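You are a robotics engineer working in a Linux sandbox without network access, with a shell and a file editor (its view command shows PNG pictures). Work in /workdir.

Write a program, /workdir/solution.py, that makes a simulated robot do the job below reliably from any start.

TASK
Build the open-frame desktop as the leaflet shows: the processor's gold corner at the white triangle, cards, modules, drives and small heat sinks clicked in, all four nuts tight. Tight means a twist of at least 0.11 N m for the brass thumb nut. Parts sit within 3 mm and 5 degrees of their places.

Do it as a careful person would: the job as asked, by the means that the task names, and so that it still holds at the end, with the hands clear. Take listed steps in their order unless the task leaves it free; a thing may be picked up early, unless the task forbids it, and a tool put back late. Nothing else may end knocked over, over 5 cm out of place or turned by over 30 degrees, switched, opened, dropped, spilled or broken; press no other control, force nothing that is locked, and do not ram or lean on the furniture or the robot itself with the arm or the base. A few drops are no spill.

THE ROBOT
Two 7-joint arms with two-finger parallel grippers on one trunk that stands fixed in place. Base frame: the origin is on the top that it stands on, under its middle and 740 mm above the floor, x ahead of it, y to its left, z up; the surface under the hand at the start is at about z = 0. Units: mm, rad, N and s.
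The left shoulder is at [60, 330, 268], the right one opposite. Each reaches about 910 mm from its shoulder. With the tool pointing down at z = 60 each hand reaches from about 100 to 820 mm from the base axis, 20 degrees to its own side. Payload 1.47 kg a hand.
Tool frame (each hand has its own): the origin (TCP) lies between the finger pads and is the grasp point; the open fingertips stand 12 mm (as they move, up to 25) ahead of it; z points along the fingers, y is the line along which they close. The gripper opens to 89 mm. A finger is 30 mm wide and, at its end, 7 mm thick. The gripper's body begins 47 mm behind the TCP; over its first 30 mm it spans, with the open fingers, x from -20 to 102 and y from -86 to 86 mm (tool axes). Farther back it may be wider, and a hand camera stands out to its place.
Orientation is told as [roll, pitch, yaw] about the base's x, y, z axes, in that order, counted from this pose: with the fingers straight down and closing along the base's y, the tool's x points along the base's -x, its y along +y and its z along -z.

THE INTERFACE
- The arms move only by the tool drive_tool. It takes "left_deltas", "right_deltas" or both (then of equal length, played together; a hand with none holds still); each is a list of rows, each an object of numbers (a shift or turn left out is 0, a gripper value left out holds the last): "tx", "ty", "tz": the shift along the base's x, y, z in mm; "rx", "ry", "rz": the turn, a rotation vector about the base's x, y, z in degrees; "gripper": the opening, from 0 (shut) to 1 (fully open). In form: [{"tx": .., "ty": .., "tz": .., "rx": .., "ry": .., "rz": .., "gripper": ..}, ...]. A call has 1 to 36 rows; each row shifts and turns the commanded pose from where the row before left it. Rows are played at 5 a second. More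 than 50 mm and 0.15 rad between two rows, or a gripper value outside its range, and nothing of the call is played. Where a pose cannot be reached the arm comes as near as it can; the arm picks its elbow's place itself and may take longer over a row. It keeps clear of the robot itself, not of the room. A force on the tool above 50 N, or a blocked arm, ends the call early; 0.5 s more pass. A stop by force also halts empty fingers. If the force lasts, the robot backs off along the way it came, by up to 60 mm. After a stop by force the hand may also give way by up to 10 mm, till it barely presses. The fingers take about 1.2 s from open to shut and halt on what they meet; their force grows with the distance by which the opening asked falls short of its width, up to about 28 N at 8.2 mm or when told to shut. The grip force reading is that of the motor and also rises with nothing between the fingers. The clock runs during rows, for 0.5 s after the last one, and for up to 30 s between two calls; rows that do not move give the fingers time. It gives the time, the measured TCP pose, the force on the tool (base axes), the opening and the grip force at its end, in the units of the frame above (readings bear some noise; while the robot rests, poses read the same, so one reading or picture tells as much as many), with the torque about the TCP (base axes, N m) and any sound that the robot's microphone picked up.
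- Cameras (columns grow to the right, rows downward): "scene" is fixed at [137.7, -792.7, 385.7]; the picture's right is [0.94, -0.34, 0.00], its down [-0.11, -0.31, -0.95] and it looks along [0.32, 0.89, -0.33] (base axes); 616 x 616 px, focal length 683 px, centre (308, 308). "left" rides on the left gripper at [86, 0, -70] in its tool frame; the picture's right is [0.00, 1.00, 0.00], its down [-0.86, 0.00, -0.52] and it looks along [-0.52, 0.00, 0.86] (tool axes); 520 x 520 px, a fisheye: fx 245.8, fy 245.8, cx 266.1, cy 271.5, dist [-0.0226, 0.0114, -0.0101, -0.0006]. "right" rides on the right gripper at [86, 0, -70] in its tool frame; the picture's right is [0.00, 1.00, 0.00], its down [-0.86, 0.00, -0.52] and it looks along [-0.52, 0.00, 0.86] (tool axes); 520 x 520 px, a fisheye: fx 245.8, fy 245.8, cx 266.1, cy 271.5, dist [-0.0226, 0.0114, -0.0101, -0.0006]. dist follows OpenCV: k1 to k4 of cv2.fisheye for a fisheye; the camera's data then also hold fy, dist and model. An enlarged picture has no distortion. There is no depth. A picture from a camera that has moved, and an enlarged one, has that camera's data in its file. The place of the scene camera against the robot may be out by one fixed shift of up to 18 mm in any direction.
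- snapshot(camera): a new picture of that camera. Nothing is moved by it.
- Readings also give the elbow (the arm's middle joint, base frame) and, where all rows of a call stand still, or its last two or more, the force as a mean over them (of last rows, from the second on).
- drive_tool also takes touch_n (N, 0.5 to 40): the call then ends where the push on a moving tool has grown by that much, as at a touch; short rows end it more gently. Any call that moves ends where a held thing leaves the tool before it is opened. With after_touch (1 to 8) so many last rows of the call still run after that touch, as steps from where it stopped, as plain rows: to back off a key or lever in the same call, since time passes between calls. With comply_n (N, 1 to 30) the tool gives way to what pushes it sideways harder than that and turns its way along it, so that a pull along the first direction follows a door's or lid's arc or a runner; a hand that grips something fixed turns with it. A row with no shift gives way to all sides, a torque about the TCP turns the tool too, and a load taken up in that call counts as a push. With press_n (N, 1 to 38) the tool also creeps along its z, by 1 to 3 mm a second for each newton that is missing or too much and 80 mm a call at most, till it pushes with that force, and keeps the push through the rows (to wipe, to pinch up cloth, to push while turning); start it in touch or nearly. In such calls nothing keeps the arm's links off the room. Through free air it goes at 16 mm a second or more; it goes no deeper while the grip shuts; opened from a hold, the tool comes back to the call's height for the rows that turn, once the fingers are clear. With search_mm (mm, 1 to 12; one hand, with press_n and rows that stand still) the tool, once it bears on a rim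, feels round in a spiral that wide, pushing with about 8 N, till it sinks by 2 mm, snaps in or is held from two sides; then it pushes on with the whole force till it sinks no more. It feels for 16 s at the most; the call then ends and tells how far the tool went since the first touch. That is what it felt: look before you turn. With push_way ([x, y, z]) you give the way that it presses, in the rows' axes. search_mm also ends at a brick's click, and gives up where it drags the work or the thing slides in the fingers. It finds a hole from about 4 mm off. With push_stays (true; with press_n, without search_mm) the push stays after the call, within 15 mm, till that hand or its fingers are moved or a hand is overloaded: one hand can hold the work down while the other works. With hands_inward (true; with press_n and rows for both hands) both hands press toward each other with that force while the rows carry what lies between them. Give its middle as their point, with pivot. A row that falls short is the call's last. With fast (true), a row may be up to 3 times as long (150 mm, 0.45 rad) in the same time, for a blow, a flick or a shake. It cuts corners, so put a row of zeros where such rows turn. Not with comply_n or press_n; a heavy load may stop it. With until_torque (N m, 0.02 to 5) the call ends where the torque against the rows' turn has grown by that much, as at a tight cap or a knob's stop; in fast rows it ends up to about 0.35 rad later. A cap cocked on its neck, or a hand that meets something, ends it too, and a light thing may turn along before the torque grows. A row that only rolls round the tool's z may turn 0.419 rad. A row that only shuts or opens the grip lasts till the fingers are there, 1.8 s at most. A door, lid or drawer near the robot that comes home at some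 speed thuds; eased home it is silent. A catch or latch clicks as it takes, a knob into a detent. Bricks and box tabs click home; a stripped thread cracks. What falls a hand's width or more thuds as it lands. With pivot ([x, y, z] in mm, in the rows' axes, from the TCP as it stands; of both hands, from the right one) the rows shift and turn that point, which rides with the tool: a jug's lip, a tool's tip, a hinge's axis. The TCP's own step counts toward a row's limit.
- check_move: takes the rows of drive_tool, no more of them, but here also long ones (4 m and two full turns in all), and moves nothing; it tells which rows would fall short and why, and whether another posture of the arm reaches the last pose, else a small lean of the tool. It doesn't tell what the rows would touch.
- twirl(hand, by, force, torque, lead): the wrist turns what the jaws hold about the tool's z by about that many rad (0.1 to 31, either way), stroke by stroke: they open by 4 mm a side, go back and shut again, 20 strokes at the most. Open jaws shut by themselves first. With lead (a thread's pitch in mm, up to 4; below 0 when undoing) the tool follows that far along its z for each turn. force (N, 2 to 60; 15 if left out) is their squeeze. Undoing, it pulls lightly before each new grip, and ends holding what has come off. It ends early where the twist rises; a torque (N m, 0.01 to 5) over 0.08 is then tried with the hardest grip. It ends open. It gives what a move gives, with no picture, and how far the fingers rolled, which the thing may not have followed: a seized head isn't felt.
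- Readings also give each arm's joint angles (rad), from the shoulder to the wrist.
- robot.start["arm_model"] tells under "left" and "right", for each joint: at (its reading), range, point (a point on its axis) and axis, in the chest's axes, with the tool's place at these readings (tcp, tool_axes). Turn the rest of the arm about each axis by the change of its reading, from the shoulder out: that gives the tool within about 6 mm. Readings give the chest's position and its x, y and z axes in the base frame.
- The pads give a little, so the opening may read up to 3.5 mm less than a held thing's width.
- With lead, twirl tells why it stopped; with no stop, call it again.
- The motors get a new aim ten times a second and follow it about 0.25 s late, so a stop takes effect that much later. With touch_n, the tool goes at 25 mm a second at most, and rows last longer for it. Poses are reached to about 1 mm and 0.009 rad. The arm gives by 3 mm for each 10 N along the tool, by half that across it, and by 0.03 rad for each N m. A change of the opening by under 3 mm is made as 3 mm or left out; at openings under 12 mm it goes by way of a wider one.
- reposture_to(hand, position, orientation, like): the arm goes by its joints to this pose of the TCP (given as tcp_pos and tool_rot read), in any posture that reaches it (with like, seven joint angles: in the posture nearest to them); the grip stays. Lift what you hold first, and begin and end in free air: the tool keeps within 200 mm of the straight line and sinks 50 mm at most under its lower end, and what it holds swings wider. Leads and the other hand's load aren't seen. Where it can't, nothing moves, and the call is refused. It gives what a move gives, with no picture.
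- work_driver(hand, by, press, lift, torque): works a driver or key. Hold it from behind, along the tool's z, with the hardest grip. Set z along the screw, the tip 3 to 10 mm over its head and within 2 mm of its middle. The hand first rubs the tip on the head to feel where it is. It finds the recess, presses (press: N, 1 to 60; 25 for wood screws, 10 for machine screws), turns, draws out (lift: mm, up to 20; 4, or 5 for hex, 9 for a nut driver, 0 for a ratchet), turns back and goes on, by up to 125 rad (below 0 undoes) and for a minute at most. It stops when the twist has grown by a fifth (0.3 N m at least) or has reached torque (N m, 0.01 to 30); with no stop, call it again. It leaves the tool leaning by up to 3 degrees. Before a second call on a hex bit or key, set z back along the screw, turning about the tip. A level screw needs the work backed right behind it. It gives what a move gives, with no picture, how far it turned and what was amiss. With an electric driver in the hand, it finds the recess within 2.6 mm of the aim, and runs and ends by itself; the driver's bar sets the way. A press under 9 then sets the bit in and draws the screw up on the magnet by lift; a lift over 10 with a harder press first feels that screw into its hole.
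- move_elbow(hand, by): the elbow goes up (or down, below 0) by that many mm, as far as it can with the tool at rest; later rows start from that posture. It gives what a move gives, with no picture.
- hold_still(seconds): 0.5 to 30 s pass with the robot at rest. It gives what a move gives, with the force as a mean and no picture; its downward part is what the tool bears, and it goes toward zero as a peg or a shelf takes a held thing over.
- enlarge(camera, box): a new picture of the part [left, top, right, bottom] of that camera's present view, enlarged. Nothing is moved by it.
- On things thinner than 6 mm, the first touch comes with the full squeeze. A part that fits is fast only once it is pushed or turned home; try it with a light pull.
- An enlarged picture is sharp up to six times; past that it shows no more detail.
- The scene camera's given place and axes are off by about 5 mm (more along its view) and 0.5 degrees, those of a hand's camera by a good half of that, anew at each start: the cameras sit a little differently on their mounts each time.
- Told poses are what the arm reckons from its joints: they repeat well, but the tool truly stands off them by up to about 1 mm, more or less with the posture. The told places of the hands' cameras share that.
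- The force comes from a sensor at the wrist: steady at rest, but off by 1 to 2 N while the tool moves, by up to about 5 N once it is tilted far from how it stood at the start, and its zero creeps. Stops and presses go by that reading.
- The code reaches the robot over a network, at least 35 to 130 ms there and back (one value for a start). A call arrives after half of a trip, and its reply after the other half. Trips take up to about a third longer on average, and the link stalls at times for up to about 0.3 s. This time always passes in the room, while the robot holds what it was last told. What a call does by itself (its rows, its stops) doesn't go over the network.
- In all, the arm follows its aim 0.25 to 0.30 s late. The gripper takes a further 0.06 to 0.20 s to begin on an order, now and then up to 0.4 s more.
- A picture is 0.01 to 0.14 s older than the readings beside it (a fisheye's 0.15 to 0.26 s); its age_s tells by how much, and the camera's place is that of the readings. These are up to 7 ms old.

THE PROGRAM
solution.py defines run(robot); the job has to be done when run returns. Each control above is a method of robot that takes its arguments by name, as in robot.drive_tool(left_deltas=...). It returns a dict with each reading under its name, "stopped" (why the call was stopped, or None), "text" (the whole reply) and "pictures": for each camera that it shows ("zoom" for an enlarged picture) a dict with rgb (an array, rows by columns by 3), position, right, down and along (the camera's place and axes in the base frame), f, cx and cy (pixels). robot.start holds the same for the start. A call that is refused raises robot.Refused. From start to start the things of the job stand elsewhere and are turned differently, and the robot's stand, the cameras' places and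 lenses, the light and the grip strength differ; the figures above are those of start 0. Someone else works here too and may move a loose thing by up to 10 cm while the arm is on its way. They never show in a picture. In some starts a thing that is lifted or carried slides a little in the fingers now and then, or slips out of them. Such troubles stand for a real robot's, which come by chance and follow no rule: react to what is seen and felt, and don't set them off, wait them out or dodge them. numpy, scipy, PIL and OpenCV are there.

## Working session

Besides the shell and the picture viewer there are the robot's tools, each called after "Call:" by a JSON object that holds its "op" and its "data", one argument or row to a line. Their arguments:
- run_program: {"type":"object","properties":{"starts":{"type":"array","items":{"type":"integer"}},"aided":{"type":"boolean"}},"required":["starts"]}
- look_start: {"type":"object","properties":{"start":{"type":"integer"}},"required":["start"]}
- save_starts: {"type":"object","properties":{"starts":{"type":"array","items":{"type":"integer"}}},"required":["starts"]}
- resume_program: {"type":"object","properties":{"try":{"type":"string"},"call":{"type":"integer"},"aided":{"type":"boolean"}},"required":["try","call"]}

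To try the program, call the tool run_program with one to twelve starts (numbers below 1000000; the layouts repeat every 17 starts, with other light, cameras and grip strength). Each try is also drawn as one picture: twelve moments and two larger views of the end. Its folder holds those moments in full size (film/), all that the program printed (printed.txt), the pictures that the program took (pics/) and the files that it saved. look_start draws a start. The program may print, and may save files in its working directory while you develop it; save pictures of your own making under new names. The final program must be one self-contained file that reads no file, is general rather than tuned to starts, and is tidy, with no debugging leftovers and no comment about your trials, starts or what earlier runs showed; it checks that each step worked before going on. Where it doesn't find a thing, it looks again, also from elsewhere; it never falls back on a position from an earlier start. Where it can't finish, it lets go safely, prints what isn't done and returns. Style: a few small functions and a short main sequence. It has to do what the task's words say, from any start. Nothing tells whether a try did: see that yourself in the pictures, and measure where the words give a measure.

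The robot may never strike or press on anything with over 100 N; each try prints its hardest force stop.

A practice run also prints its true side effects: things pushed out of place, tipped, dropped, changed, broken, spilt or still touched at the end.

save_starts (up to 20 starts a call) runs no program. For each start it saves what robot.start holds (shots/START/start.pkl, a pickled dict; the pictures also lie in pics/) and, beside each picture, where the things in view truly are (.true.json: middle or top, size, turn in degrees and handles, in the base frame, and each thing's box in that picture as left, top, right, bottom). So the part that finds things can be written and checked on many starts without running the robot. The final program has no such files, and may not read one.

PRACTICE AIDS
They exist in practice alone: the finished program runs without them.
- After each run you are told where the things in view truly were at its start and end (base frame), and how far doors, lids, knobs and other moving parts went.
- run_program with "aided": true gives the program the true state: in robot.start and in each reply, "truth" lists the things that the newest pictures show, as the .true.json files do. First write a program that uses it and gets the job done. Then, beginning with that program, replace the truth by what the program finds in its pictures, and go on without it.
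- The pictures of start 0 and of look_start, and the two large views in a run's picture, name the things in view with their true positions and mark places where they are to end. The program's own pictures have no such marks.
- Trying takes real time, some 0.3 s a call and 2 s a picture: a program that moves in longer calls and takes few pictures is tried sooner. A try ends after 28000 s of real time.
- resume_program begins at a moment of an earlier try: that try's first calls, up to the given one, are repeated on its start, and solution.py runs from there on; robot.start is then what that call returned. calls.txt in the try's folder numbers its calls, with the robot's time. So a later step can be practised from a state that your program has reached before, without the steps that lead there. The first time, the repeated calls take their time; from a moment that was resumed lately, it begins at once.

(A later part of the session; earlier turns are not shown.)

Call:
{"op": "run_program", "data": {
  "starts": [63,64,65,66,67,68,69,70,71,72,75,76],
  "aided": true
}}

```text
start 63: the program ran to its end; ended at 2395 s after 1120 calls; force stops 0; side effects: none; picture: runs/026_start63/film.png
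truly, at the start (base frame, mm): computer frame middle [292.0, 115.0, 40.0], turned 10.0 degrees; processor middle [437.0, -163.0, 20.0], turned -94.0 degrees; processor cooler middle [598.0, -244.0, 13.0], turned 3.0 degrees; cooler fan middle [292.0, -227.0, 8.0], turned 85.0 degrees; network card middle [527.0, 490.0, 8.0], turned -73.0 degrees; graphics card middle [252.0, 418.0, 44.0], turned -97.0 degrees; memory stick middle [248.0, 371.0, 26.0], turned -97.0 degrees; memory stick middle [243.0, 327.0, 26.0], turned -97.0 degrees; teal disk drive middle [513.0, -300.0, 61.0], turned -94.0 degrees; orange disk drive middle [468.0, -298.0, 61.0], turned -94.0 degrees; purple disk drive middle [423.0, -295.0, 61.0], turned -94.0 degrees; power module middle [503.0, -223.0, 29.0], turned -94.0 degrees; flash module middle [511.0, -178.0, 30.0], turned -94.0 degrees; coin cell middle [513.0, -133.0, 18.0], turned -94.0 degrees; chipset heat sink middle [146.0, -277.0, 7.0], turned -148.0 degrees; regulator heat sink middle [364.0, -256.0, 11.0], turned -74.0 degrees
truly, at the end (base frame, mm): computer frame middle [291.0, 114.0, 40.0], turned 10.0 degrees; processor middle [284.0, 139.0, 28.0], turned 10.0 degrees; processor cooler middle [284.0, 139.0, 43.0], turned 9.0 degrees; cooler fan middle [284.0, 138.0, 64.0], turned 100.0 degrees; network card middle [127.0, 148.0, 60.0], turned 10.0 degrees; graphics card middle [173.0, 138.0, 60.0], turned 10.0 degrees; memory stick middle [222.0, 128.0, 42.0], turned -170.0 degrees; memory stick middle [346.0, 149.0, 42.0], turned 10.0 degrees; teal disk drive middle [418.0, 152.0, 71.0], turned -170.0 degrees; orange disk drive middle [425.0, 107.0, 71.0], turned -170.0 degrees; purple disk drive middle [410.0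, 196.0, 71.0], turned -170.0 degrees; power module middle [361.0, 37.0, 45.0], turned -170.0 degrees; flash module middle [229.0, 14.0, 46.0], turned -170.0 degrees; coin cell middle [166.0, 3.0, 34.0], turned -170.0 degrees; chipset heat sink middle [302.0, 27.0, 29.0], turned 100.0 degrees; regulator heat sink middle [274.0, 193.0, 33.0], turned 10.0 degrees
processor cooler: the processor cooler is not home
The desktop is built.
ASKEW coin t3 y0

start 64: the program ran to its end; ended at 3229 s after 1592 calls; force stops 1, the hardest at 50 N; side effects: none; picture: runs/026_start64/film.png
truly, at the start (base frame, mm): computer frame middle [310.0, 138.0, 40.0], turned 86.0 degrees; processor middle [451.0, -178.0, 20.0], turned -78.0 degrees; processor cooler middle [176.0, -115.0, 13.0], turned 41.0 degrees; cooler fan middle [330.0, -200.0, 8.0], turned -95.0 degrees; network card middle [393.0, 555.0, 11.0], turned 90.0 degrees; graphics card middle [343.0, 457.0, 44.0], turned -90.0 degrees; memory stick middle [345.0, 409.0, 26.0], turned -90.0 degrees; memory stick middle [345.0, 365.0, 26.0], turned -90.0 degrees; teal disk drive middle [561.0, -290.0, 61.0], turned -78.0 degrees; orange disk drive middle [517.0, -299.0, 61.0], turned -78.0 degrees; purple disk drive middle [473.0, -308.0, 61.0], turned -78.0 degrees; power module middle [579.0, -197.0, 9.0], turned 12.0 degrees; flash module middle [526.0, -173.0, 30.0], turned -78.0 degrees; coin cell middle [516.0, -129.0, 18.0], turned -78.0 degrees; chipset heat sink middle [152.0, -294.0, 7.0], turned -36.0 degrees; regulator heat sink middle [217.0, -319.0, 8.0], turned 96.0 degrees
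truly, at the end (base frame, mm): computer frame middle [309.0, 138.0, 40.0], turned 86.0 degrees; processor middle [284.0, 137.0, 28.0], turned 86.0 degrees; processor cooler middle [284.0, 137.0, 43.0], turned 86.0 degrees; cooler fan middle [283.0, 137.0, 64.0], turned -4.0 degrees; network card middle [237.0, -14.0, 60.0], turned 86.0 degrees; graphics card middle [258.0, 29.0, 60.0], turned 86.0 degrees; memory stick middle [280.0, 74.0, 42.0], turned -94.0 degrees; memory stick middle [288.0, 199.0, 42.0], turned -94.0 degrees; teal disk drive middle [303.0, 270.0, 71.0], turned 86.0 degrees; orange disk drive middle [347.0, 267.0, 71.0], turned -94.0 degrees; purple disk drive middle [258.0, 273.0, 71.0], turned 86.0 degrees; power module middle [400.0, 188.0, 45.0], turned -94.0 degrees; flash module middle [391.0, 54.0, 46.0], turned -94.0 degrees; coin cell middle [387.0, -10.0, 34.0], turned -94.0 degrees; chipset heat sink middle [396.0, 128.0, 29.0], turned -94.0 degrees; regulator heat sink middle [229.0, 140.0, 33.0], turned -94.0 degrees
chipset heat sink: the fingers missed the chipset heat sink
thumb nut: the fingers missed the thumb nut
network card: the network card is not home
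network card: the network card is no longer where it was
network card: the fingers missed the network card
The desktop is built.
ASKEW

start 65: the program ran to its end; ended at 4557 s after 2116 calls; force stops 0; side effects: none; picture: runs/026_start65/film.png
truly, at the start (base frame, mm): computer frame middle [338.0, 96.0, 40.0], turned -91.0 degrees; processor middle [380.0, -195.0, 20.0], turned -90.0 degrees; processor cooler middle [107.0, 20.0, 13.0], turned -168.0 degrees; cooler fan middle [157.0, -201.0, 8.0], turned -57.0 degrees; network card middle [367.0, 457.0, 12.0], turned 1.0 degrees; graphics card middle [274.0, 408.0, 44.0], turned -89.0 degrees; memory stick middle [277.0, 360.0, 26.0], turned -89.0 degrees; memory stick middle [278.0, 316.0, 26.0], turned -89.0 degrees; teal disk drive middle [465.0, -327.0, 61.0], turned -90.0 degrees; orange disk drive middle [420.0, -327.0, 61.0], turned -90.0 degrees; purple disk drive middle [375.0, -327.0, 61.0], turned -90.0 degrees; power module middle [540.0, -201.0, 7.0], turned 141.0 degrees; flash module middle [455.0, -205.0, 30.0], turned -90.0 degrees; coin cell middle [454.0, -160.0, 18.0], turned -90.0 degrees; chipset heat sink middle [191.0, -323.0, 7.0], turned -119.0 degrees; regulator heat sink middle [287.0, -362.0, 8.0], turned -59.0 degrees
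truly, at the end (base frame, mm): computer frame middle [336.0, 95.0, 40.0], turned -91.0 degrees; processor middle [361.0, 97.0, 28.0], turned -91.0 degrees; processor cooler middle [361.0, 98.0, 44.0], turned -92.0 degrees; cooler fan middle [361.0, 97.0, 64.0], turned -1.0 degrees; network card middle [401.0, 249.0, 60.0], turned -91.0 degrees; graphics card middle [382.0, 206.0, 60.0], turned -91.0 degrees; memory stick middle [362.0, 160.0, 42.0], turned -91.0 degrees; memory stick middle [359.0, 34.0, 42.0], turned -91.0 degrees; teal disk drive middle [348.0, -37.0, 71.0], turned 89.0 degrees; orange disk drive middle [303.0, -36.0, 71.0], turned 89.0 degrees; purple disk drive middle [393.0, -38.0, 71.0], turned -91.0 degrees; power module middle [246.0, 40.0, 45.0], turned -92.0 degrees; flash module middle [250.0, 175.0, 46.0], turned -92.0 degrees; coin cell middle [251.0, 239.0, 34.0], turned -91.0 degrees; chipset heat sink middle [248.0, 101.0, 29.0], turned 179.0 degrees; regulator heat sink middle [416.0, 96.0, 33.0], turned 89.0 degrees
thumb nut: the thumb nut is not home
thumb nut: the thumb nut is not home
thumb nut: the thumb nut is not home
thumb nut: the thumb nut is not home
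thumb nut: the thumb nut is not home
thumb nut: the thumb nut is not home
thumb nut: the thumb nut is not home
FAILED thumb nut
thumb nut: the thumb nut is not home
thumb nut: the thumb nut is not home
thumb nut: the thumb nut is not home
thumb nut: the thumb nut is not home
thumb nut: the thumb nut is not home
thumb nut: the thumb nut is not home
thumb nut: the thumb nut is not home
FAILED thumb nut
network card: the network card does not go in
The desktop is built.
ASKEW proces t3 y-1 cooler t3 y0 coin t5 y0

start 66: the program ran to its end; ended at 2461 s after 1143 calls; force stops 0; side effects: none; picture: runs/026_start66/film.png
truly, at the start (base frame, mm): computer frame middle [370.0, 135.0, 40.0], turned -88.0 degrees; processor middle [483.0, -163.0, 20.0], turned -95.0 degrees; processor cooler middle [317.0, -106.0, 13.0], turned 41.0 degrees; cooler fan middle [171.0, -306.0, 8.0], turned -108.0 degrees; network card middle [398.0, 512.0, 40.0], turned 178.0 degrees; graphics card middle [463.0, 465.0, 11.0], turned -5.0 degrees; memory stick middle [337.0, 413.0, 26.0], turned -95.0 degrees; memory stick middle [333.0, 369.0, 26.0], turned -95.0 degrees; teal disk drive middle [556.0, -302.0, 61.0], turned -95.0 degrees; orange disk drive middle [511.0, -298.0, 61.0], turned -95.0 degrees; purple disk drive middle [466.0, -294.0, 61.0], turned -95.0 degrees; power module middle [548.0, -224.0, 29.0], turned -95.0 degrees; flash module middle [557.0, -180.0, 30.0], turned -95.0 degrees; coin cell middle [560.0, -135.0, 18.0], turned -95.0 degrees; chipset heat sink middle [277.0, -308.0, 7.0], turned 75.0 degrees; regulator heat sink middle [354.0, -294.0, 8.0], turned -61.0 degrees
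truly, at the end (base frame, mm): computer frame middle [370.0, 135.0, 40.0], turned -88.0 degrees; processor middle [395.0, 139.0, 28.0], turned -88.0 degrees; processor cooler middle [395.0, 138.0, 43.0], turned 92.0 degrees; cooler fan middle [395.0, 139.0, 64.0], turned -89.0 degrees; network card middle [427.0, 293.0, 60.0], turned -88.0 degrees; graphics card middle [410.0, 249.0, 60.0], turned -88.0 degrees; memory stick middle [393.0, 202.0, 42.0], turned -88.0 degrees; memory stick middle [397.0, 76.0, 42.0], turned -88.0 degrees; teal disk drive middle [389.0, 5.0, 71.0], turned 92.0 degrees; orange disk drive middle [344.0, 3.0, 71.0], turned 92.0 degrees; purple disk drive middle [434.0, 6.0, 71.0], turned -88.0 degrees; power module middle [284.0, 77.0, 45.0], turned -88.0 degrees; flash module middle [280.0, 211.0, 46.0], turned -90.0 degrees; coin cell middle [278.0, 275.0, 34.0], turned -88.0 degrees; chipset heat sink middle [282.0, 137.0, 29.0], turned -178.0 degrees; regulator heat sink middle [450.0, 141.0, 33.0], turned -88.0 degrees
chipset heat sink: the chipset heat sink slipped out of the fingers
The desktop is built.
ASKEW flash t0 y-2

start 67: the program ran to its end; ended at 2259 s after 1053 calls; force stops 0; side effects: none; picture: runs/026_start67/film.png
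truly, at the start (base frame, mm): computer frame middle [386.0, 144.0, 40.0], turned -90.0 degrees; processor middle [445.0, -160.0, 20.0], turned -92.0 degrees; processor cooler middle [313.0, -99.0, 13.0], turned 176.0 degrees; cooler fan middle [317.0, -205.0, 8.0], turned -65.0 degrees; network card middle [362.0, 547.0, 8.0], turned -57.0 degrees; graphics card middle [526.0, 479.0, 8.0], turned -117.0 degrees; memory stick middle [345.0, 409.0, 26.0], turned -90.0 degrees; memory stick middle [345.0, 365.0, 26.0], turned -90.0 degrees; teal disk drive middle [525.0, -295.0, 61.0], turned -92.0 degrees; orange disk drive middle [480.0, -293.0, 61.0], turned -92.0 degrees; purple disk drive middle [435.0, -292.0, 61.0], turned -92.0 degrees; power module middle [513.0, -218.0, 29.0], turned -92.0 degrees; flash module middle [519.0, -173.0, 30.0], turned -92.0 degrees; coin cell middle [520.0, -128.0, 18.0], turned -92.0 degrees; chipset heat sink middle [213.0, -175.0, 7.0], turned -137.0 degrees; regulator heat sink middle [271.0, -341.0, 8.0], turned 124.0 degrees
truly, at the end (base frame, mm): computer frame middle [386.0, 144.0, 40.0], turned -90.0 degrees; processor middle [411.0, 146.0, 28.0], turned -90.0 degrees; processor cooler middle [412.0, 146.0, 43.0], turned -90.0 degrees; cooler fan middle [411.0, 146.0, 64.0], turned 0.0 degrees; network card middle [448.0, 300.0, 60.0], turned -90.0 degrees; graphics card middle [430.0, 256.0, 60.0], turned -90.0 degrees; memory stick middle [411.0, 210.0, 42.0], turned -90.0 degrees; memory stick middle [411.0, 84.0, 42.0], turned -90.0 degrees; teal disk drive middle [401.0, 13.0, 71.0], turned -90.0 degrees; orange disk drive middle [356.0, 13.0, 71.0], turned -90.0 degrees; purple disk drive middle [446.0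, 13.0, 71.0], turned -90.0 degrees; power module middle [298.0, 88.0, 45.0], turned -90.0 degrees; flash module middle [298.0, 222.0, 46.0], turned -91.0 degrees; coin cell middle [298.0, 286.0, 34.0], turned -90.0 degrees; chipset heat sink middle [298.0, 148.0, 29.0], turned -90.0 degrees; regulator heat sink middle [466.0, 147.0, 33.0], turned -90.0 degrees
The desktop is built.
ASKEW coin t3 y0

start 68: the program ran to its end; ended at 2452 s after 1162 calls; force stops 0; side effects: none; picture: runs/026_start68/film.png
truly, at the start (base frame, mm): computer frame middle [381.0, 117.0, 40.0], turned -89.0 degrees; processor middle [445.0, -188.0, 20.0], turned -96.0 degrees; processor cooler middle [129.0, 39.0, 13.0], turned -136.0 degrees; cooler fan middle [125.0, -197.0, 8.0], turned -49.0 degrees; network card middle [368.0, 556.0, 11.0], turned 95.0 degrees; graphics card middle [343.0, 457.0, 44.0], turned -90.0 degrees; memory stick middle [345.0, 409.0, 26.0], turned -90.0 degrees; memory stick middle [345.0, 365.0, 26.0], turned -90.0 degrees; teal disk drive middle [516.0, -328.0, 61.0], turned -96.0 degrees; orange disk drive middle [472.0, -323.0, 61.0], turned -96.0 degrees; purple disk drive middle [427.0, -319.0, 61.0], turned -96.0 degrees; power module middle [561.0, -247.0, 11.0], turned -26.0 degrees; flash module middle [519.0, -205.0, 30.0], turned -96.0 degrees; coin cell middle [522.0, -161.0, 18.0], turned -96.0 degrees; chipset heat sink middle [302.0, -256.0, 7.0], turned -180.0 degrees; regulator heat sink middle [346.0, -322.0, 8.0], turned -111.0 degrees
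truly, at the end (base frame, mm): computer frame middle [378.0, 119.0, 40.0], turned -90.0 degrees; processor middle [403.0, 122.0, 28.0], turned -89.0 degrees; processor cooler middle [404.0, 122.0, 43.0], turned -89.0 degrees; cooler fan middle [403.0, 122.0, 64.0], turned -89.0 degrees; network card middle [438.0, 276.0, 60.0], turned -90.0 degrees; graphics card middle [421.0, 232.0, 60.0], turned -89.0 degrees; memory stick middle [403.0, 185.0, 42.0], turned -90.0 degrees; memory stick middle [404.0, 59.0, 42.0], turned -90.0 degrees; teal disk drive middle [394.0, -12.0, 71.0], turned -90.0 degrees; orange disk drive middle [349.0, -12.0, 71.0], turned -90.0 degrees; purple disk drive middle [439.0, -11.0, 71.0], turned 90.0 degrees; power module middle [290.0, 63.0, 45.0], turned -89.0 degrees; flash module middle [290.0, 196.0, 46.0], turned -90.0 degrees; coin cell middle [289.0, 260.0, 34.0], turned -89.0 degrees; chipset heat sink middle [290.0, 122.0, 29.0], turned -90.0 degrees; regulator heat sink middle [458.0, 123.0, 33.0], turned -90.0 degrees
thumb nut: the thumb nut is not home
The desktop is built.
ASKEW power t2 y1 coin t4 y1

start 69: the program ran to its end; ended at 516 s after 290 calls; force stops 0; side effects: none; picture: runs/026_start69/film.png
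truly, at the start (base frame, mm): computer frame middle [380.0, 247.0, 40.0], turned -90.0 degrees; processor middle [441.0, -79.0, 20.0], turned -87.0 degrees; processor cooler middle [247.0, -5.0, 13.0], turned 91.0 degrees; cooler fan middle [91.0, -208.0, 8.0], turned 38.0 degrees; network card middle [381.0, 667.0, 8.0], turned 173.0 degrees; graphics card middle [478.0, 550.0, 8.0], turned 98.0 degrees; memory stick middle [345.0, 509.0, 26.0], turned -90.0 degrees; memory stick middle [345.0, 465.0, 26.0], turned -90.0 degrees; teal disk drive middle [534.0, -206.0, 61.0], turned -87.0 degrees; orange disk drive middle [489.0, -209.0, 61.0], turned -87.0 degrees; purple disk drive middle [444.0, -211.0, 61.0], turned -87.0 degrees; power module middle [515.0, -130.0, 29.0], turned -87.0 degrees; flash module middle [517.0, -85.0, 30.0], turned -87.0 degrees; coin cell middle [513.0, -40.0, 18.0], turned -87.0 degrees; chipset heat sink middle [285.0, -138.0, 7.0], turned -155.0 degrees; regulator heat sink middle [234.0, -248.0, 8.0], turned 177.0 degrees
truly, at the end (base frame, mm): computer frame middle [375.0, 244.0, 40.0], turned -91.0 degrees; processor middle [275.0, -91.0, 2.0], turned 112.0 degrees; processor cooler middle [247.0, -5.0, 13.0], turned 91.0 degrees; cooler fan middle [91.0, -208.0, 8.0], turned 38.0 degrees; network card middle [381.0, 667.0, 8.0], turned 173.0 degrees; graphics card middle [478.0, 550.0, 8.0], turned 98.0 degrees; memory stick middle [345.0, 509.0, 26.0], turned -90.0 degrees; memory stick middle [345.0, 465.0, 26.0], turned -90.0 degrees; teal disk drive middle [534.0, -206.0, 61.0], turned -87.0 degrees; orange disk drive middle [489.0, -209.0, 61.0], turned -87.0 degrees; purple disk drive middle [444.0, -211.0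, 61.0], turned -87.0 degrees; power module middle [515.0, -130.0, 29.0], turned -87.0 degrees; flash module middle [517.0, -85.0, 30.0], turned -87.0 degrees; coin cell middle [513.0, -40.0, 18.0], turned -87.0 degrees; chipset heat sink middle [285.0, -138.0, 7.0], turned -155.0 degrees; regulator heat sink middle [234.0, -248.0, 8.0], turned 177.0 degrees
processor: the processor is no longer where it was
processor: the processor slipped out of the fingers
'NoneType' object has no attribute 'place'
Not done: processor, chipset heat sink, regulator heat sink, processor cooler, cooler fan, thumb nut, thumb nut, thumb nut, thumb nut, memory stick, memory stick, power module, flash module, coin cell, network card, graphics card, orange disk drive, teal disk drive, purple disk drive
ASKEW

start 70: the program ran to its end; ended at 2826 s after 1300 calls; force stops 0; side effects: none; picture: runs/026_start70/film.png
truly, at the start (base frame, mm): computer frame middle [375.0, 140.0, 40.0], turned -90.0 degrees; processor middle [449.0, -175.0, 20.0], turned -84.0 degrees; processor cooler middle [323.0, -92.0, 13.0], turned 160.0 degrees; cooler fan middle [309.0, -223.0, 8.0], turned -89.0 degrees; network card middle [256.0, 507.0, 44.0], turned -101.0 degrees; graphics card middle [352.0, 459.0, 11.0], turned 16.0 degrees; memory stick middle [224.0, 417.0, 26.0], turned -101.0 degrees; memory stick middle [216.0, 373.0, 26.0], turned -101.0 degrees; teal disk drive middle [548.0, -297.0, 61.0], turned -84.0 degrees; orange disk drive middle [503.0, -302.0, 61.0], turned -84.0 degrees; purple disk drive middle [459.0, -307.0, 61.0], turned -84.0 degrees; power module middle [525.0, -222.0, 29.0], turned -84.0 degrees; flash module middle [525.0, -177.0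, 30.0], turned -84.0 degrees; coin cell middle [519.0, -132.0, 18.0], turned -84.0 degrees; chipset heat sink middle [117.0, -242.0, 7.0], turned -120.0 degrees; regulator heat sink middle [367.0, -346.0, 8.0], turned 148.0 degrees
truly, at the end (base frame, mm): computer frame middle [375.0, 140.0, 40.0], turned -90.0 degrees; processor middle [400.0, 143.0, 28.0], turned -90.0 degrees; processor cooler middle [400.0, 143.0, 43.0], turned -90.0 degrees; cooler fan middle [401.0, 143.0, 64.0], turned 0.0 degrees; network card middle [437.0, 296.0, 60.0], turned -90.0 degrees; graphics card middle [419.0, 252.0, 60.0], turned -91.0 degrees; memory stick middle [400.0, 206.0, 42.0], turned -90.0 degrees; memory stick middle [400.0, 80.0, 42.0], turned -90.0 degrees; teal disk drive middle [389.0, 9.0, 71.0], turned -90.0 degrees; orange disk drive middle [344.0, 9.0, 71.0], turned 90.0 degrees; purple disk drive middle [434.0, 9.0, 71.0], turned 90.0 degrees; power module middle [287.0, 85.0, 45.0], turned -90.0 degrees; flash module middle [288.0, 219.0, 46.0], turned -89.0 degrees; coin cell middle [288.0, 283.0, 34.0], turned -90.0 degrees; chipset heat sink middle [287.0, 145.0, 29.0], turned 180.0 degrees; regulator heat sink middle [455.0, 143.0, 33.0], turned 90.0 degrees
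memory stick: the memory stick is not home
teal disk drive: the teal disk drive does not go in
teal disk drive: the teal disk drive does not go in
The desktop is built.
ASKEW coin t3 y0

start 71: the program ran to its end; ended at 2251 s after 1032 calls; force stops 0; side effects: none; picture: runs/026_start71/film.png
truly, at the start (base frame, mm): computer frame middle [380.0, 85.0, 40.0], turned -89.0 degrees; processor middle [448.0, -238.0, 20.0], turned -78.0 degrees; processor cooler middle [298.0, -209.0, 13.0], turned 8.0 degrees; cooler fan middle [112.0, 38.0, 8.0], turned -106.0 degrees; network card middle [439.0, 491.0, 12.0], turned 1.0 degrees; graphics card middle [343.0, 407.0, 44.0], turned -90.0 degrees; memory stick middle [345.0, 359.0, 26.0], turned -90.0 degrees; memory stick middle [345.0, 315.0, 26.0], turned -90.0 degrees; teal disk drive middle [558.0, -350.0, 61.0], turned -78.0 degrees; orange disk drive middle [513.0, -360.0, 61.0], turned -78.0 degrees; purple disk drive middle [469.0, -369.0, 61.0], turned -78.0 degrees; power module middle [527.0, -278.0, 29.0], turned -78.0 degrees; flash module middle [523.0, -233.0, 30.0], turned -78.0 degrees; chipset heat sink middle [179.0, -300.0, 7.0], turned -160.0 degrees; regulator heat sink middle [349.0, -314.0, 8.0], turned -82.0 degrees; brass thumb nut middle [179.0, -24.0, 6.0], turned -81.0 degrees
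truly, at the end (base frame, mm): computer frame middle [380.0, 85.0, 40.0], turned -89.0 degrees; processor middle [405.0, 89.0, 28.0], turned -89.0 degrees; processor cooler middle [405.0, 88.0, 43.0], turned 91.0 degrees; cooler fan middle [406.0, 89.0, 64.0], turned -89.0 degrees; network card middle [439.0, 243.0, 60.0], turned -89.0 degrees; graphics card middle [422.0, 198.0, 60.0], turned -89.0 degrees; memory stick middle [404.0, 152.0, 42.0], turned -89.0 degrees; memory stick middle [406.0, 26.0, 42.0], turned -89.0 degrees; teal disk drive middle [397.0, -45.0, 71.0], turned 91.0 degrees; orange disk drive middle [352.0, -46.0, 71.0], turned 91.0 degrees; purple disk drive middle [442.0, -44.0, 71.0], turned 91.0 degrees; power module middle [293.0, 29.0, 46.0], turned -89.0 degrees; flash module middle [291.0, 162.0, 46.0], turned -90.0 degrees; coin cell middle [289.0, 226.0, 35.0], turned -89.0 degrees; chipset heat sink middle [292.0, 88.0, 29.0], turned -179.0 degrees; regulator heat sink middle [460.0, 90.0, 33.0], turned 91.0 degrees
The desktop is built.
ASKEW power t4 y0 brass t0 y4 coin t5 y0

start 72: the program ran to its end; ended at 3208 s after 1546 calls; force stops 0; side effects: none; picture: runs/026_start72/film.png
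truly, at the start (base frame, mm): computer frame middle [386.0, 118.0, 40.0], turned -91.0 degrees; processor middle [417.0, -183.0, 20.0], turned -94.0 degrees; processor cooler middle [136.0, 41.0, 13.0], turned -175.0 degrees; cooler fan middle [172.0, -99.0, 8.0], turned 141.0 degrees; network card middle [299.0, 528.0, 8.0], turned -73.0 degrees; graphics card middle [515.0, 454.0, 8.0], turned -86.0 degrees; memory stick middle [339.0, 385.0, 26.0], turned -87.0 degrees; memory stick middle [341.0, 341.0, 26.0], turned -87.0 degrees; teal disk drive middle [492.0, -321.0, 61.0], turned -94.0 degrees; orange disk drive middle [447.0, -317.0, 61.0], turned -94.0 degrees; purple disk drive middle [402.0, -314.0, 61.0], turned -94.0 degrees; power module middle [483.0, -243.0, 29.0], turned -94.0 degrees; flash module middle [491.0, -199.0, 30.0], turned -94.0 degrees; chipset heat sink middle [143.0, -206.0, 7.0], turned -128.0 degrees; regulator heat sink middle [217.0, -319.0, 11.0], turned -101.0 degrees; brass thumb nut middle [314.0, -86.0, 6.0], turned 30.0 degrees
truly, at the end (base frame, mm): computer frame middle [385.0, 117.0, 40.0], turned -91.0 degrees; processor middle [410.0, 120.0, 28.0], turned -91.0 degrees; processor cooler middle [410.0, 120.0, 43.0], turned -91.0 degrees; cooler fan middle [411.0, 119.0, 64.0], turned 179.0 degrees; network card middle [449.0, 272.0, 60.0], turned -91.0 degrees; graphics card middle [430.0, 229.0, 60.0], turned -91.0 degrees; memory stick middle [411.0, 183.0, 42.0], turned -91.0 degrees; memory stick middle [409.0, 57.0, 42.0], turned -91.0 degrees; teal disk drive middle [398.0, -14.0, 71.0], turned -91.0 degrees; orange disk drive middle [353.0, -13.0, 71.0], turned -91.0 degrees; purple disk drive middle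 [443.0, -15.0, 71.0], turned -91.0 degrees; power module middle [296.0, 63.0, 45.0], turned 89.0 degrees; flash module middle [298.0, 197.0, 46.0], turned -92.0 degrees; coin cell middle [299.0, 261.0, 34.0], turned -90.0 degrees; chipset heat sink middle [297.0, 123.0, 29.0], turned 179.0 degrees; regulator heat sink middle [465.0, 119.0, 33.0], turned -91.0 degrees
thumb nut: the thumb nut slipped out of the fingers
thumb nut: the thumb nut is out of reach
network card: the network card is no longer where it was
network card: the network card is no longer where it was
network card: the network card was not found
network card: the network card slipped out of the fingers
The desktop is built.
ASKEW brass t0 y-25 coin t2 y1

start 75: the program ran to its end; ended at 3361 s after 1624 calls; force stops 0; side effects: none; picture: runs/026_start75/film.png
truly, at the start (base frame, mm): computer frame middle [328.0, 122.0, 40.0], turned -86.0 degrees; processor middle [365.0, -185.0, 20.0], turned -82.0 degrees; processor cooler middle [268.0, -265.0, 13.0], turned -93.0 degrees; cooler fan middle [48.0, -107.0, 8.0], turned 56.0 degrees; network card middle [267.0, 553.0, 12.0], turned 70.0 degrees; graphics card middle [406.0, 443.0, 11.0], turned -25.0 degrees; memory stick middle [295.0, 409.0, 26.0], turned -90.0 degrees; memory stick middle [295.0, 365.0, 26.0], turned -90.0 degrees; teal disk drive middle [467.0, -303.0, 61.0], turned -82.0 degrees; orange disk drive middle [423.0, -310.0, 61.0], turned -82.0 degrees; purple disk drive middle [378.0, -316.0, 61.0], turned -82.0 degrees; power module middle [550.0, -180.0, 7.0], turned 15.0 degrees; flash module middle [441.0, -184.0, 30.0], turned -82.0 degrees; coin cell middle [433.0, -140.0, 18.0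], turned -82.0 degrees; chipset heat sink middle [122.0, -262.0, 7.0], turned -95.0 degrees; regulator heat sink middle [240.0, -344.0, 8.0], turned 104.0 degrees
truly, at the end (base frame, mm): computer frame middle [327.0, 121.0, 40.0], turned -87.0 degrees; processor middle [352.0, 125.0, 28.0], turned -87.0 degrees; processor cooler middle [352.0, 125.0, 43.0], turned -87.0 degrees; cooler fan middle [352.0, 125.0, 64.0], turned 93.0 degrees; network card middle [380.0, 280.0, 60.0], turned -87.0 degrees; graphics card middle [364.0, 235.0, 60.0], turned -87.0 degrees; memory stick middle [348.0, 188.0, 42.0], turned -87.0 degrees; memory stick middle [355.0, 63.0, 42.0], turned -87.0 degrees; teal disk drive middle [349.0, -9.0, 71.0], turned 93.0 degrees; orange disk drive middle [305.0, -11.0, 71.0], turned -87.0 degrees; purple disk drive middle [394.0, -6.0, 71.0], turned 93.0 degrees; power module middle [242.0, 60.0, 45.0], turned -86.0 degrees; flash module middle [235.0, 194.0, 46.0], turned -87.0 degrees; coin cell middle [231.0, 258.0, 34.0], turned -87.0 degrees; chipset heat sink middle [239.0, 120.0, 29.0], turned -87.0 degrees; regulator heat sink middle [407.0, 129.0, 33.0], turned -87.0 degrees
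chipset heat sink: the chipset heat sink is not home
processor cooler: stopped (left hand): the held thing left the tool; the commanded pose is now the measured one
processor cooler: the processor cooler slipped out of the fingers
memory stick: the memory stick slipped out of the fingers
teal disk drive: the teal disk drive does not go in
teal disk drive: the teal disk drive does not go in
teal disk drive: the teal disk drive is no longer where it was
The desktop is built.
ASKEW coin t4 y0

start 76: the program ran to its end; ended at 2456 s after 1219 calls; force stops 0; side effects: none; picture: runs/026_start76/film.png
truly, at the start (base frame, mm): computer frame middle [376.0, 218.0, 40.0], turned -93.0 degrees; processor middle [505.0, -57.0, 20.0], turned -101.0 degrees; processor cooler middle [129.0, -163.0, 13.0], turned -44.0 degrees; cooler fan middle [136.0, 76.0, 8.0], turned 162.0 degrees; network card middle [138.0, 582.0, 13.0], turned 118.0 degrees; graphics card middle [239.0, 561.0, 44.0], turned -62.0 degrees; memory stick middle [262.0, 520.0, 26.0], turned -62.0 degrees; memory stick middle [283.0, 481.0, 26.0], turned -62.0 degrees; teal disk drive middle [563.0, -203.0, 61.0], turned -101.0 degrees; orange disk drive middle [519.0, -194.0, 61.0], turned -101.0 degrees; purple disk drive middle [474.0, -186.0, 61.0], turned -101.0 degrees; power module middle [563.0, -125.0, 29.0], turned -101.0 degrees; flash module middle [577.0, -82.0, 30.0], turned -101.0 degrees; coin cell middle [584.0, -37.0, 18.0], turned -101.0 degrees; chipset heat sink middle [397.0, -201.0, 7.0], turned 23.0 degrees; regulator heat sink middle [268.0, -181.0, 8.0], turned 108.0 degrees
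truly, at the end (base frame, mm): computer frame middle [376.0, 218.0, 40.0], turned -93.0 degrees; processor middle [401.0, 219.0, 28.0], turned -93.0 degrees; processor cooler middle [401.0, 219.0, 43.0], turned -93.0 degrees; cooler fan middle [401.0, 219.0, 64.0], turned 177.0 degrees; network card middle [446.0, 370.0, 60.0], turned -93.0 degrees; graphics card middle [426.0, 327.0, 60.0], turned -93.0 degrees; memory stick middle [404.0, 282.0, 42.0], turned -93.0 degrees; memory stick middle [397.0, 156.0, 42.0], turned -93.0 degrees; teal disk drive middle [383.0, 86.0, 71.0], turned -93.0 degrees; orange disk drive middle [339.0, 89.0, 71.0], turned -93.0 degrees; purple disk drive middle [428.0, 83.0, 71.0], turned -93.0 degrees; power module middle [285.0, 167.0, 45.0], turned -93.0 degrees; flash module middle [292.0, 300.0, 46.0], turned -95.0 degrees; coin cell middle [296.0, 364.0, 34.0], turned 87.0 degrees; chipset heat sink middle [288.0, 227.0, 29.0], turned -3.0 degrees; regulator heat sink middle [456.0, 216.0, 33.0], turned 87.0 degrees
chipset heat sink: the fingers missed the chipset heat sink
memory stick: the memory stick slipped out of the fingers
network card: there is no free way for the left arm
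The desktop is built.
ASKEW flash t0 y-2 coin t3 y0
```

```bash
cd /workdir && grep -h -E "ENV|STATE (survey|18) " runs/026_start{63,67,71}/dev.txt; python3 lg.py 026_start69 | cut -c1-900; python3 lg.py 026_start65 0 3 4 5 6 7 8 | cut -c1-900
```

```text
ENV {'OPENBLAS_NUM_THREADS': '1', 'OMP_NUM_THREADS': '1'} 2
STATE survey call 95 real 696 cpu 106
STATE 18 call 1059 real 3413 cpu 348
ENV {'OPENBLAS_NUM_THREADS': '1', 'OMP_NUM_THREADS': '1'} 2
STATE survey call 90 real 708 cpu 114
STATE 18 call 1010 real 3369 cpu 319
ENV {'OPENBLAS_NUM_THREADS': '1', 'OMP_NUM_THREADS': '1'} 2
STATE survey call 90 real 623 cpu 104
STATE 18 call 989 real 3285 cpu 306
## 026_start69
0 process @93 S22q.54e1 R[30.8] T.59:0.1 h.06:2.0 h.04:1.3 T.80:2.8 {is no longer where it was} h.30:3.4 h.32:0.7 T.32:1.3 h.47:0.5 h.44:1.1 T.56:1.5 h.40:2.7 !R <thud> !TEXT heard: e tool; the commanded pose is now the measured one {slipped out} S600q.85e217 S22q.61e217 L[37.2,30.8] T.83:0.5 h.37:1.4 !R h.64:1.1 h.67:0.1 !R !R h.68:0.8 T.29:1.9 h.25:2.6 <thud> !TEXT heard: e tool; the commanded pose is now the measured one {SAY 'NoneType' object has no attribute '} {, chipset heat sink, regulator heat sink}
## 026_start65
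0 process @90 S22q.40e1 R[30.8] T.55:0.4 h.36:1.1 h.29:0.2 f.31:0.3 h.32:0.4 f.25:0.3 z8.1 z0.9 z0.8 s.42:0.1
3 process @231 S22q.72e0 R[60.0] T.53:1.3 h.54:1.0 h.62:0.7 f.21:0.6 h.67:0.3 f.23:0.2 z52.7 z-1.5 s.60:1.4
4 cooler  @271 S22q.65e1 R[60.0] T.51:0.2 h.49:0.5 h.47:0.7 f.21:0.9 h.48:0.6 f.19:0.3 z26.3 z-0.2 s.35:0.6
5 thumb n @307 S22q.89 L[17.6] T.60:1.8 h.56:0.5 h.58:0.6 f.27:1.3 h.55:0.1 f.25:0.5 z11.9 z4.4 ~ z4.1 f.26:0.4 ST
6 thumb n @381 S22q.87 R[17.6] T.63:0.6 h.56:0.6 h.27:0.3 f.30:2.2 h.23:0.1 f.35:0.2 z12.2 z2.4 ~ z1.9 f.34:0.4 ST
7 thumb n @450 S22q.90 L[17.6] T.61:1.9 h.63:0.4 h.57:0.4 f.40:1.7 h.58:0.2 f.37:0.2 z11.9 z3.5 ~ z2.8 f.37:0.5 SF {is not home} S600q.59 S22q.69 R[17.6] T.56:1.0 f.33:2.0 SF {is not home} S600q.81 S22q.79 L[17.6] T.59:0.6 f.41:0.6 SF {is not home} S600q.58 S22q.67 R[17.6] T.56:1.4 f.31:2.0 SF {is not home} S600q.61 S22q.74 L[17.6] T.59:0.6 f.41:0.5 SF {is not home} S600q.75 S22q.73 L[17.6] T.59:0.5 f.37:0.7 SF {is not home} S600q.62 S22q.73 R[17.6] T.65:1.2 f.33:2.1 SF {is not home} GAVEUP {RESULT False}
8 thumb n @1051 S22q.85 R[17.6] T.62:0.3 h.59:0.4 h.25:0.3 f.35:0.2 h.24:0.4 f.36:0.3 z11.9 z3.3 ~ z3.1 f.31:0.3 SF {is not home} S600q.51 S22q.57 R[17.6] T.50:1.1 h.24:0.5 h.30:0.2 f.35:1.1 h.24:0.2 f.35:0.2 z11.5 z2.8 ~ z2.2 f.31:0.3 SF {is not home} S600q.53 S22q.56 R[17.6] T.47:1.5 f.31:1.2 SF {is not home} S600q.49 S22q.53 L[17.6] T.57:0.5 f.44:0.5 SF {is not home} S600q.45 S22q.51 R[17.6] T.59:1.1 f.38:1.8 SF {is not home} S600q.54 S22q.59 L[17.6] T.58:0.3 f.45:0.3 SF {is not home} S600q.48 S22q.52 R[17.6] T.58:1.4 f.39:1.7 SF {is not home} GAVEUP {RESULT False}
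```

```bash
cd /workdir && python3 lg.py 026_start69 0 -v | cut -c1-210 | head -120
```

```text
## 026_start69
 0 processor
STATE 0 call 93 real 757 cpu 131
search processor r22 q0.54 at [440.9,-79.0,20.9] up [0.01,0.0,1.0] err [-0.1,0.0,0.9] (1.4s)
choose processor right [(30.8,[0.0,0.0,26.0],[0.0,0.0,-1.0],1.4)] (0.4s)
  101 t192 drive r 1x{gripper: 0.44} {} -> [377.3,-120.2,185.6] F [0.1,-0.2,-0.6] g 38.8 
  fit take #104 q0.59 d [-0.1,0.11,0.0] [0.2,0.0,0.0] f1480 err [-0.2,0.2,0.9]
  105 t197 drive r 2x{tx: -0.06,ty: -0.21,tz: -20.0,rx: 0.17,ry: -0.04,rz: 0.02} {} -> [440.2,-77.8,90.1] F [0.2,0.0,-0.2] g 38.8 
  106 t200 drive r 11x{tx: 0.23,ty: -0.12,tz: -43.5} {touch_n: 5} -> [440.5,-77.7,46.2] F [0.2,0.1,-0.5] g 38.8 
  107 t201 drive r 1x{gripper: 0.39} {} -> [440.5,-77.8,46.1] F [0.1,0.0,-0.5] g 34.8 
  108 t202 drive r 3x{tx: 0.02,ty: -0.01,tz: -4.5} {touch_n: 4} -> [440.7,-78.0,41.6] F [0.3,-0.3,0.0] g 34.8 
  109 t203 drive r 1x{gripper: 0.0} {} -> [440.6,-78.1,41.7] F [-0.2,-0.8,0.1] g 33.2 
  110 t205 drive r 5x{tx: -0.1,ty: 0.69,tz: 21.89,rx: -0.09,ry: -0.23,rz: 0.16} {touch_n: np.float64(4.940227214061102)} -> [440.6,-78.2,63.1] F [-0.1,-0.2,-0.5] g 33.2 
  111 t206 drive r 3x{tz: 38.0} {} -> [439.8,-77.6,102.0] F [-0.1,-0.1,-0.7] g 33.2 
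  fit check_hold #113 q0.06 d [-0.96,0.19,-1.69] [0.0,-0.3,0.4] f907 err [-1.9,1.0,-2.4]
choose processor right [(34.2,[0.0,0.0,23.0],[0.0,0.0,-1.0],0.0),(37.2,[0.0,0.0,6.0],[0.0,0.0,1.0],4.2),(30.8,[0.0,0.0,26.0],[0.0,0.0,-1.0],9.1)] (9.7s)
  fit check_hold #118 q0.04 d [-0.53,0.26,-1.2] [-0.1,-0.1,-0.1] f909 err [1.6,2.8,0.7]
  119 t226 drive l 1x{gripper: 0.51} {} -> [308.0,330.0,620.2] F [0.8,0.2,0.4] g 44.8 
  fit take #122 q0.80 d [-0.52,-2.64,-0.66] [-11.0,4.1,-20.0] f1245 err [1.2,1.4,0.5]
take TROUBLE the processor is no longer where it was
SAY processor: the processor is no longer where it was
  fit check_hold #124 q0.30 d [1.57,2.24,-2.09] [0.1,0.4,0.6] f894 err [-0.8,-0.2,-0.9]
choose processor right [(34.2,[-8.0,-2.0,16.0],[0.4,0.01,-0.92],0.0),(37.2,[14.0,0.0,-21.0],[-0.87,0.0,0.5],6.0),(30.8,[0.0,0.0,26.0],[0.0,0.0,-1.0],10.6)] (6.3s)
  fit check_hold #130 q0.32 d [0.14,-0.12,0.72] [0.4,0.0,0.2] f868 err [-1.2,-0.8,-0.1]
  131 t250 drive l 1x{gripper: 0.51} {} -> [307.7,330.2,620.7] F [0.5,-0.2,-0.2] g 44.8 
  fit take #135 q0.32 d [0.92,0.71,0.56] [0.6,-0.3,0.5] f1344 err [-0.2,-0.1,0.4]
  136 t257 drive l 2x{tx: 13.29,ty: -9.7,tz: -9.6,rx: 0.46,ry: -0.39,rz: 0.39} {} -> [244.4,-102.1,163.7] F [0.3,0.0,-0.2] g 44.8 
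  137 t260 drive l 12x{tx: 30.64,ty: -23.64,tz: -22.95} {touch_n: 5} -> [275.0,-125.5,140.8] F [0.5,0.3,0.1] g 44.8 
  138 t261 drive l 1x{gripper: 0.0} {} -> [274.8,-125.6,140.9] F [-0.6,-0.7,0.0] g 37.6 
  139 t263 drive r 1x{gripper: 0.46} {} -> [301.5,-160.0,136.5] F [0.0,-0.3,-0.4] g 41.6 
  140 t264 drive r 4x{tx: 35.94,ty: -53.74,tz: 1.97,rx: 0.22,ry: -0.03,rz: 0.06} {} -> [337.7,-213.7,138.3] F [0.4,-0.5,-0.5] g 41.6 
  fit check_hold #142 q0.47 d [-0.29,0.28,-0.2] [0.4,-0.1,0.6] f781 err [-0.1,-0.3,1.2]
choose processor left [(38.6,[14.0,0.0,-21.0],[-0.87,0.01,0.5],0.0),(30.8,[0.0,0.0,26.0],[0.0,0.0,-1.0],4.6)] (0.6s)
  fit check_hold #149 q0.44 d [-0.54,-0.42,-0.85] [0.1,0.0,0.1] f784 err [1.1,0.4,0.9]
  150 t285 drive r 1x{gripper: 0.44} {} -> [307.7,-330.1,620.9] F [0.1,0.0,-0.1] g 38.8 
  fit take #155 q0.56 d [-1.06,0.45,-0.96] [0.6,0.4,-0.1] f1480 err [0.0,-0.1,-0.1]
  156 t295 drive r 2x{tx: 8.56,ty: 18.1,tz: -7.56,rx: 0.67,ry: 0.36,rz: -0.11} {} -> [372.3,-128.5,150.6] F [0.0,-0.4,-0.7] g 38.8 
  157 t298 drive r 11x{tx: 18.67,ty: 37.15,tz: -12.8} {touch_n: 5} -> [391.0,-91.8,137.6] F [-0.1,-0.2,-0.5] g 38.8 
  158 t300 drive r 1x{gripper: 0.39} {} -> [392.0,-91.2,137.6] F [-0.1,-0.5,-0.9] g 34.8 
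  159 t301 drive r 3x{tx: 1.93,ty: 3.84,tz: -1.32} {touch_n: 4} -> [393.2,-88.7,136.8] F [-0.5,-3.7,0.7] g 34.8 
  160 t302 drive r 1x{gripper: 0.0} {} -> [393.3,-88.8,136.9] F [-1.3,-4.2,0.6] g 31.2 
  161 t303 drive l 1x{gripper: 0.51} {} -> [418.1,-50.8,137.3] F [-0.2,-1.0,-0.2] g 45.6 
  162 t305 drive l 4x{tx: 39.36,ty: 32.1,tz: 40.1,rx: 0.05,ry: 0.29,rz: -0.03} {} -> [457.3,-18.1,177.1] F [-0.1,-0.8,-0.6] g 45.6 
  fit check_hold #164 q0.40 d [0.75,-0.11,2.55] [0.4,-0.7,-0.1] f917 err [-0.9,0.7,-0.3]
choose processor right [(31.8,[0.0,-1.0,26.0],[0.01,0.01,-1.0],0.0)] (0.1s)
167 reposture_to REFUSED it found no way there; nothing moved
  168 t315 repos r  {hand: right} -> [520.5,-19.8,375.0] F [0.2,-0.1,-0.9] g 0.0 {'stopped': ' the held thing left the tool; the commanded pose is no','heard': 'thud','stopped (right hand)': 'th
     TEXT heard: thud | stopped (right hand): the held thing left the tool; the commanded pose is now the measured one
offer TROUBLE the processor slipped out of the fingers
SAY processor: the processor slipped out of the fingers
  173 t325 drive l 1x{gripper: 1.0} {} -> [68.0,552.2,309.9] F [1.0,-0.1,0.0] g 88.7 
  204 t363 drive r 1x{gripper: 1.0} {} -> [159.1,-163.4,308.3] F [0.2,0.5,-0.5] g 88.7 
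follow frame [0.9,-0.2,0.0,0.0,0.0,0.3]
follow parts rack [0.3,0.2,0.2,0.0,0.0,0.0]
follow card rack [-0.7,0.4,0.4,0.0,0.0,0.0]
STATE s221 call 221 real 1036 cpu 166
  truth [(166,[424.0,-32.0,361.0],73)]
search processor r600 q0.85 at [511.5,72.6,2.2] up [-0.01,-0.01,-1.0] err [107.5,139.6,-126.8] (60.6s)
STATE s231 call 231 real 1118 cpu 186
  truth [(166,[424.0,-32.0,361.0],73)]
search processor r22 q0.61 at [511.7,72.0,2.4] up [0.01,0.0,-1.0] err [107.7,139.0,-126.6] (37.6s)
choose processor left [(37.2,[0.0,-9.0,-25.0],[0.0,0.71,0.71],5.3),(30.8,[0.0,0.0,26.0],[0.0,0.0,-1.0],9.9)] (1.5s)
  232 t433 drive l 1x{gripper: 0.51} {} -> [483.7,181.1,145.2] F [0.0,-0.5,-0.5] g 45.2 
  fit take #237 q0.83 d [-0.36,-0.39,-0.09] [-0.6,0.5,0.1] f1487 err [107.3,138.6,-126.7]
  238 t440 drive l 2x{tx: 10.79,ty: -9.07,tz: -14.25,rx: -0.57,ry: 0.46,rz: 0.11} {} -> [481.5,97.9,60.9] F [0.4,-0.2,-0.7] g 45.2 
  239 t443 drive l 11x{tx: 23.1,ty: -20.31,tz: -30.76} {touch_n: 5} -> [504.4,78.0,31.2] F [0.7,0.0,-0.8] g 45.2 
  240 t444 drive l 1x{gripper: 0.46} {} -> [504.3,77.9,31.1] F [0.5,0.1,-0.8] g 41.2 
  241 t445 drive l 3x{tx: 2.39,ty: -2.1,tz: -3.18} {touch_n: 4} -> [506.7,76.5,27.6] F [0.6,-0.1,-0.6] g 41.2 
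  242 t446 drive l 1x{gripper: 0.0} {} -> [506.7,76.5,27.8] F [0.6,-0.5,-0.3] g 37.6 
  243 t448 drive l 5x{tx: 0.32,ty: 0.66,tz: 22.25,rx: 0.19,ry: 0.09,rz: -0.15} {touch_n: np.float64(14.9)} -> [506.9,77.7,49.0] F [-0.2,1.5,-9.9] g 37.6 
  244 t449 drive l 3x{tz: 38.0} {} -> [507.3,76.4,87.2] F [1.5,-1.9,-10.1] g 37.6 
  fit check_hold #246 q0.37 d [0.26,0.14,1.34] [-50.0,18.8,74.9] f1055 err [0.1,-0.7,-0.6]
choose processor left [(38.6,[3.0,0.0,-25.0],[0.37,-0.01,0.93],0.0),(30.8,[0.0,0.0,26.0],[0.0,0.0,-1.0],4.6)] (0.6s)
247 reposture_to REFUSED it found no way there; nothing moved
  fit check_hold #251 q0.64 d [0.18,0.24,1.09] [0.7,18.2,0.8] f989 err [1.5,-0.3,-0.3]
  fit check_hold #253 q0.67 d [0.04,0.11,0.04] [0.1,0.1,0.1] f950 err [1.6,-0.3,-0.2]
choose processor left [(38.6,[11.0,-1.0,-23.0],[0.06,0.0,1.0],0.0),(30.8,[0.0,0.0,26.0],[0.0,0.0,-1.0],4.8)] (0.7s)
255 reposture_to REFUSED it found no way there; nothing moved
257 reposture_to REFUSED it found no way there; nothing moved
  fit check_hold #263 q0.68 d [-0.22,0.44,-0.64] [-0.1,0.0,0.0] f950 err [1.3,-0.3,-1.3]
  264 t478 drive r 1x{gripper: 0.44} {} -> [307.5,-329.6,620.4] F [0.1,-0.3,-0.8] g 39.1 
  fit take #267 q0.29 d [-0.99,-0.93,1.39] [-0.9,0.7,-1.7] f1480 err [0.3,-1.3,0.1]
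  268 t482 drive r 2x{tx: -7.27,ty: 18.93,tz: 2.71,rx: -0.75,ry: 0.56,rz: -1.46} {} -> [291.2,-217.5,163.9] F [0.2,-0.4,-0.7] g 39.1 
  269 t485 drive r 11x{tx: -8.78,ty: 42.56,tz: 1.99} {touch_n: 5} -> [283.0,-175.2,166.5] F [0.7,-0.6,-0.6] g 39.1 
  270 t486 drive r 1x{gripper: 0.39} {} -> [283.0,-175.3,166.5] F [0.6,-0.6,-0.7] g 35.1 
  271 t487 drive r 3x{tx: -0.91,ty: 4.4,tz: 0.21} {touch_n: 4} -> [282.7,-171.2,166.1] F [1.4,-3.1,-0.9] g 35.1 
  272 t489 drive r 1x{gripper: 0.0} {} -> [282.7,-171.9,166.3] F [1.0,-4.4,-0.9] g 30.8 
  273 t490 drive l 1x{gripper: 0.51} {} -> [266.3,-125.7,157.5] F [0.2,0.0,-0.7] g 45.2 
  274 t491 drive l 4x{tx: -13.46,ty: 63.37,tz: 6.95,rx: 0.09,ry: 0.1,rz: -0.24} {} -> [252.9,-62.9,164.5] F [0.5,-0.1,-0.6] g 45.2 
  fit check_hold #276 q0.25 d [0.82,-0.58,2.4] [-0.2,-0.3,0.1] f919 err [-0.1,1.8,-0.4]
choose processor right [(31.8,[-1.0,1.0,26.0],[0.0,-0.01,-1.0],0.0)] (0.0s)
  277 t495 repos l  {hand: left} -> [252.9,-63.3,164.5] F [0.5,-0.1,-0.5] g 45.2 {'stopped': ' the held thing left the tool; the commanded pose is no','heard': 'thud','stopped (right hand)': 'th
     TEXT heard: thud | stopped (right hand): the held thing left the tool; the commanded pose is now the measured one
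SAY 'NoneType' object has no attribute 'place'
SAY Not done: processor,chipset heat sink,regulator heat sink,processor cooler,cooler fan,thumb nut,thumb nut,thumb nut,thumb nut,memory stick,memory stick,power module,flash module,coin 
ASKEW
```

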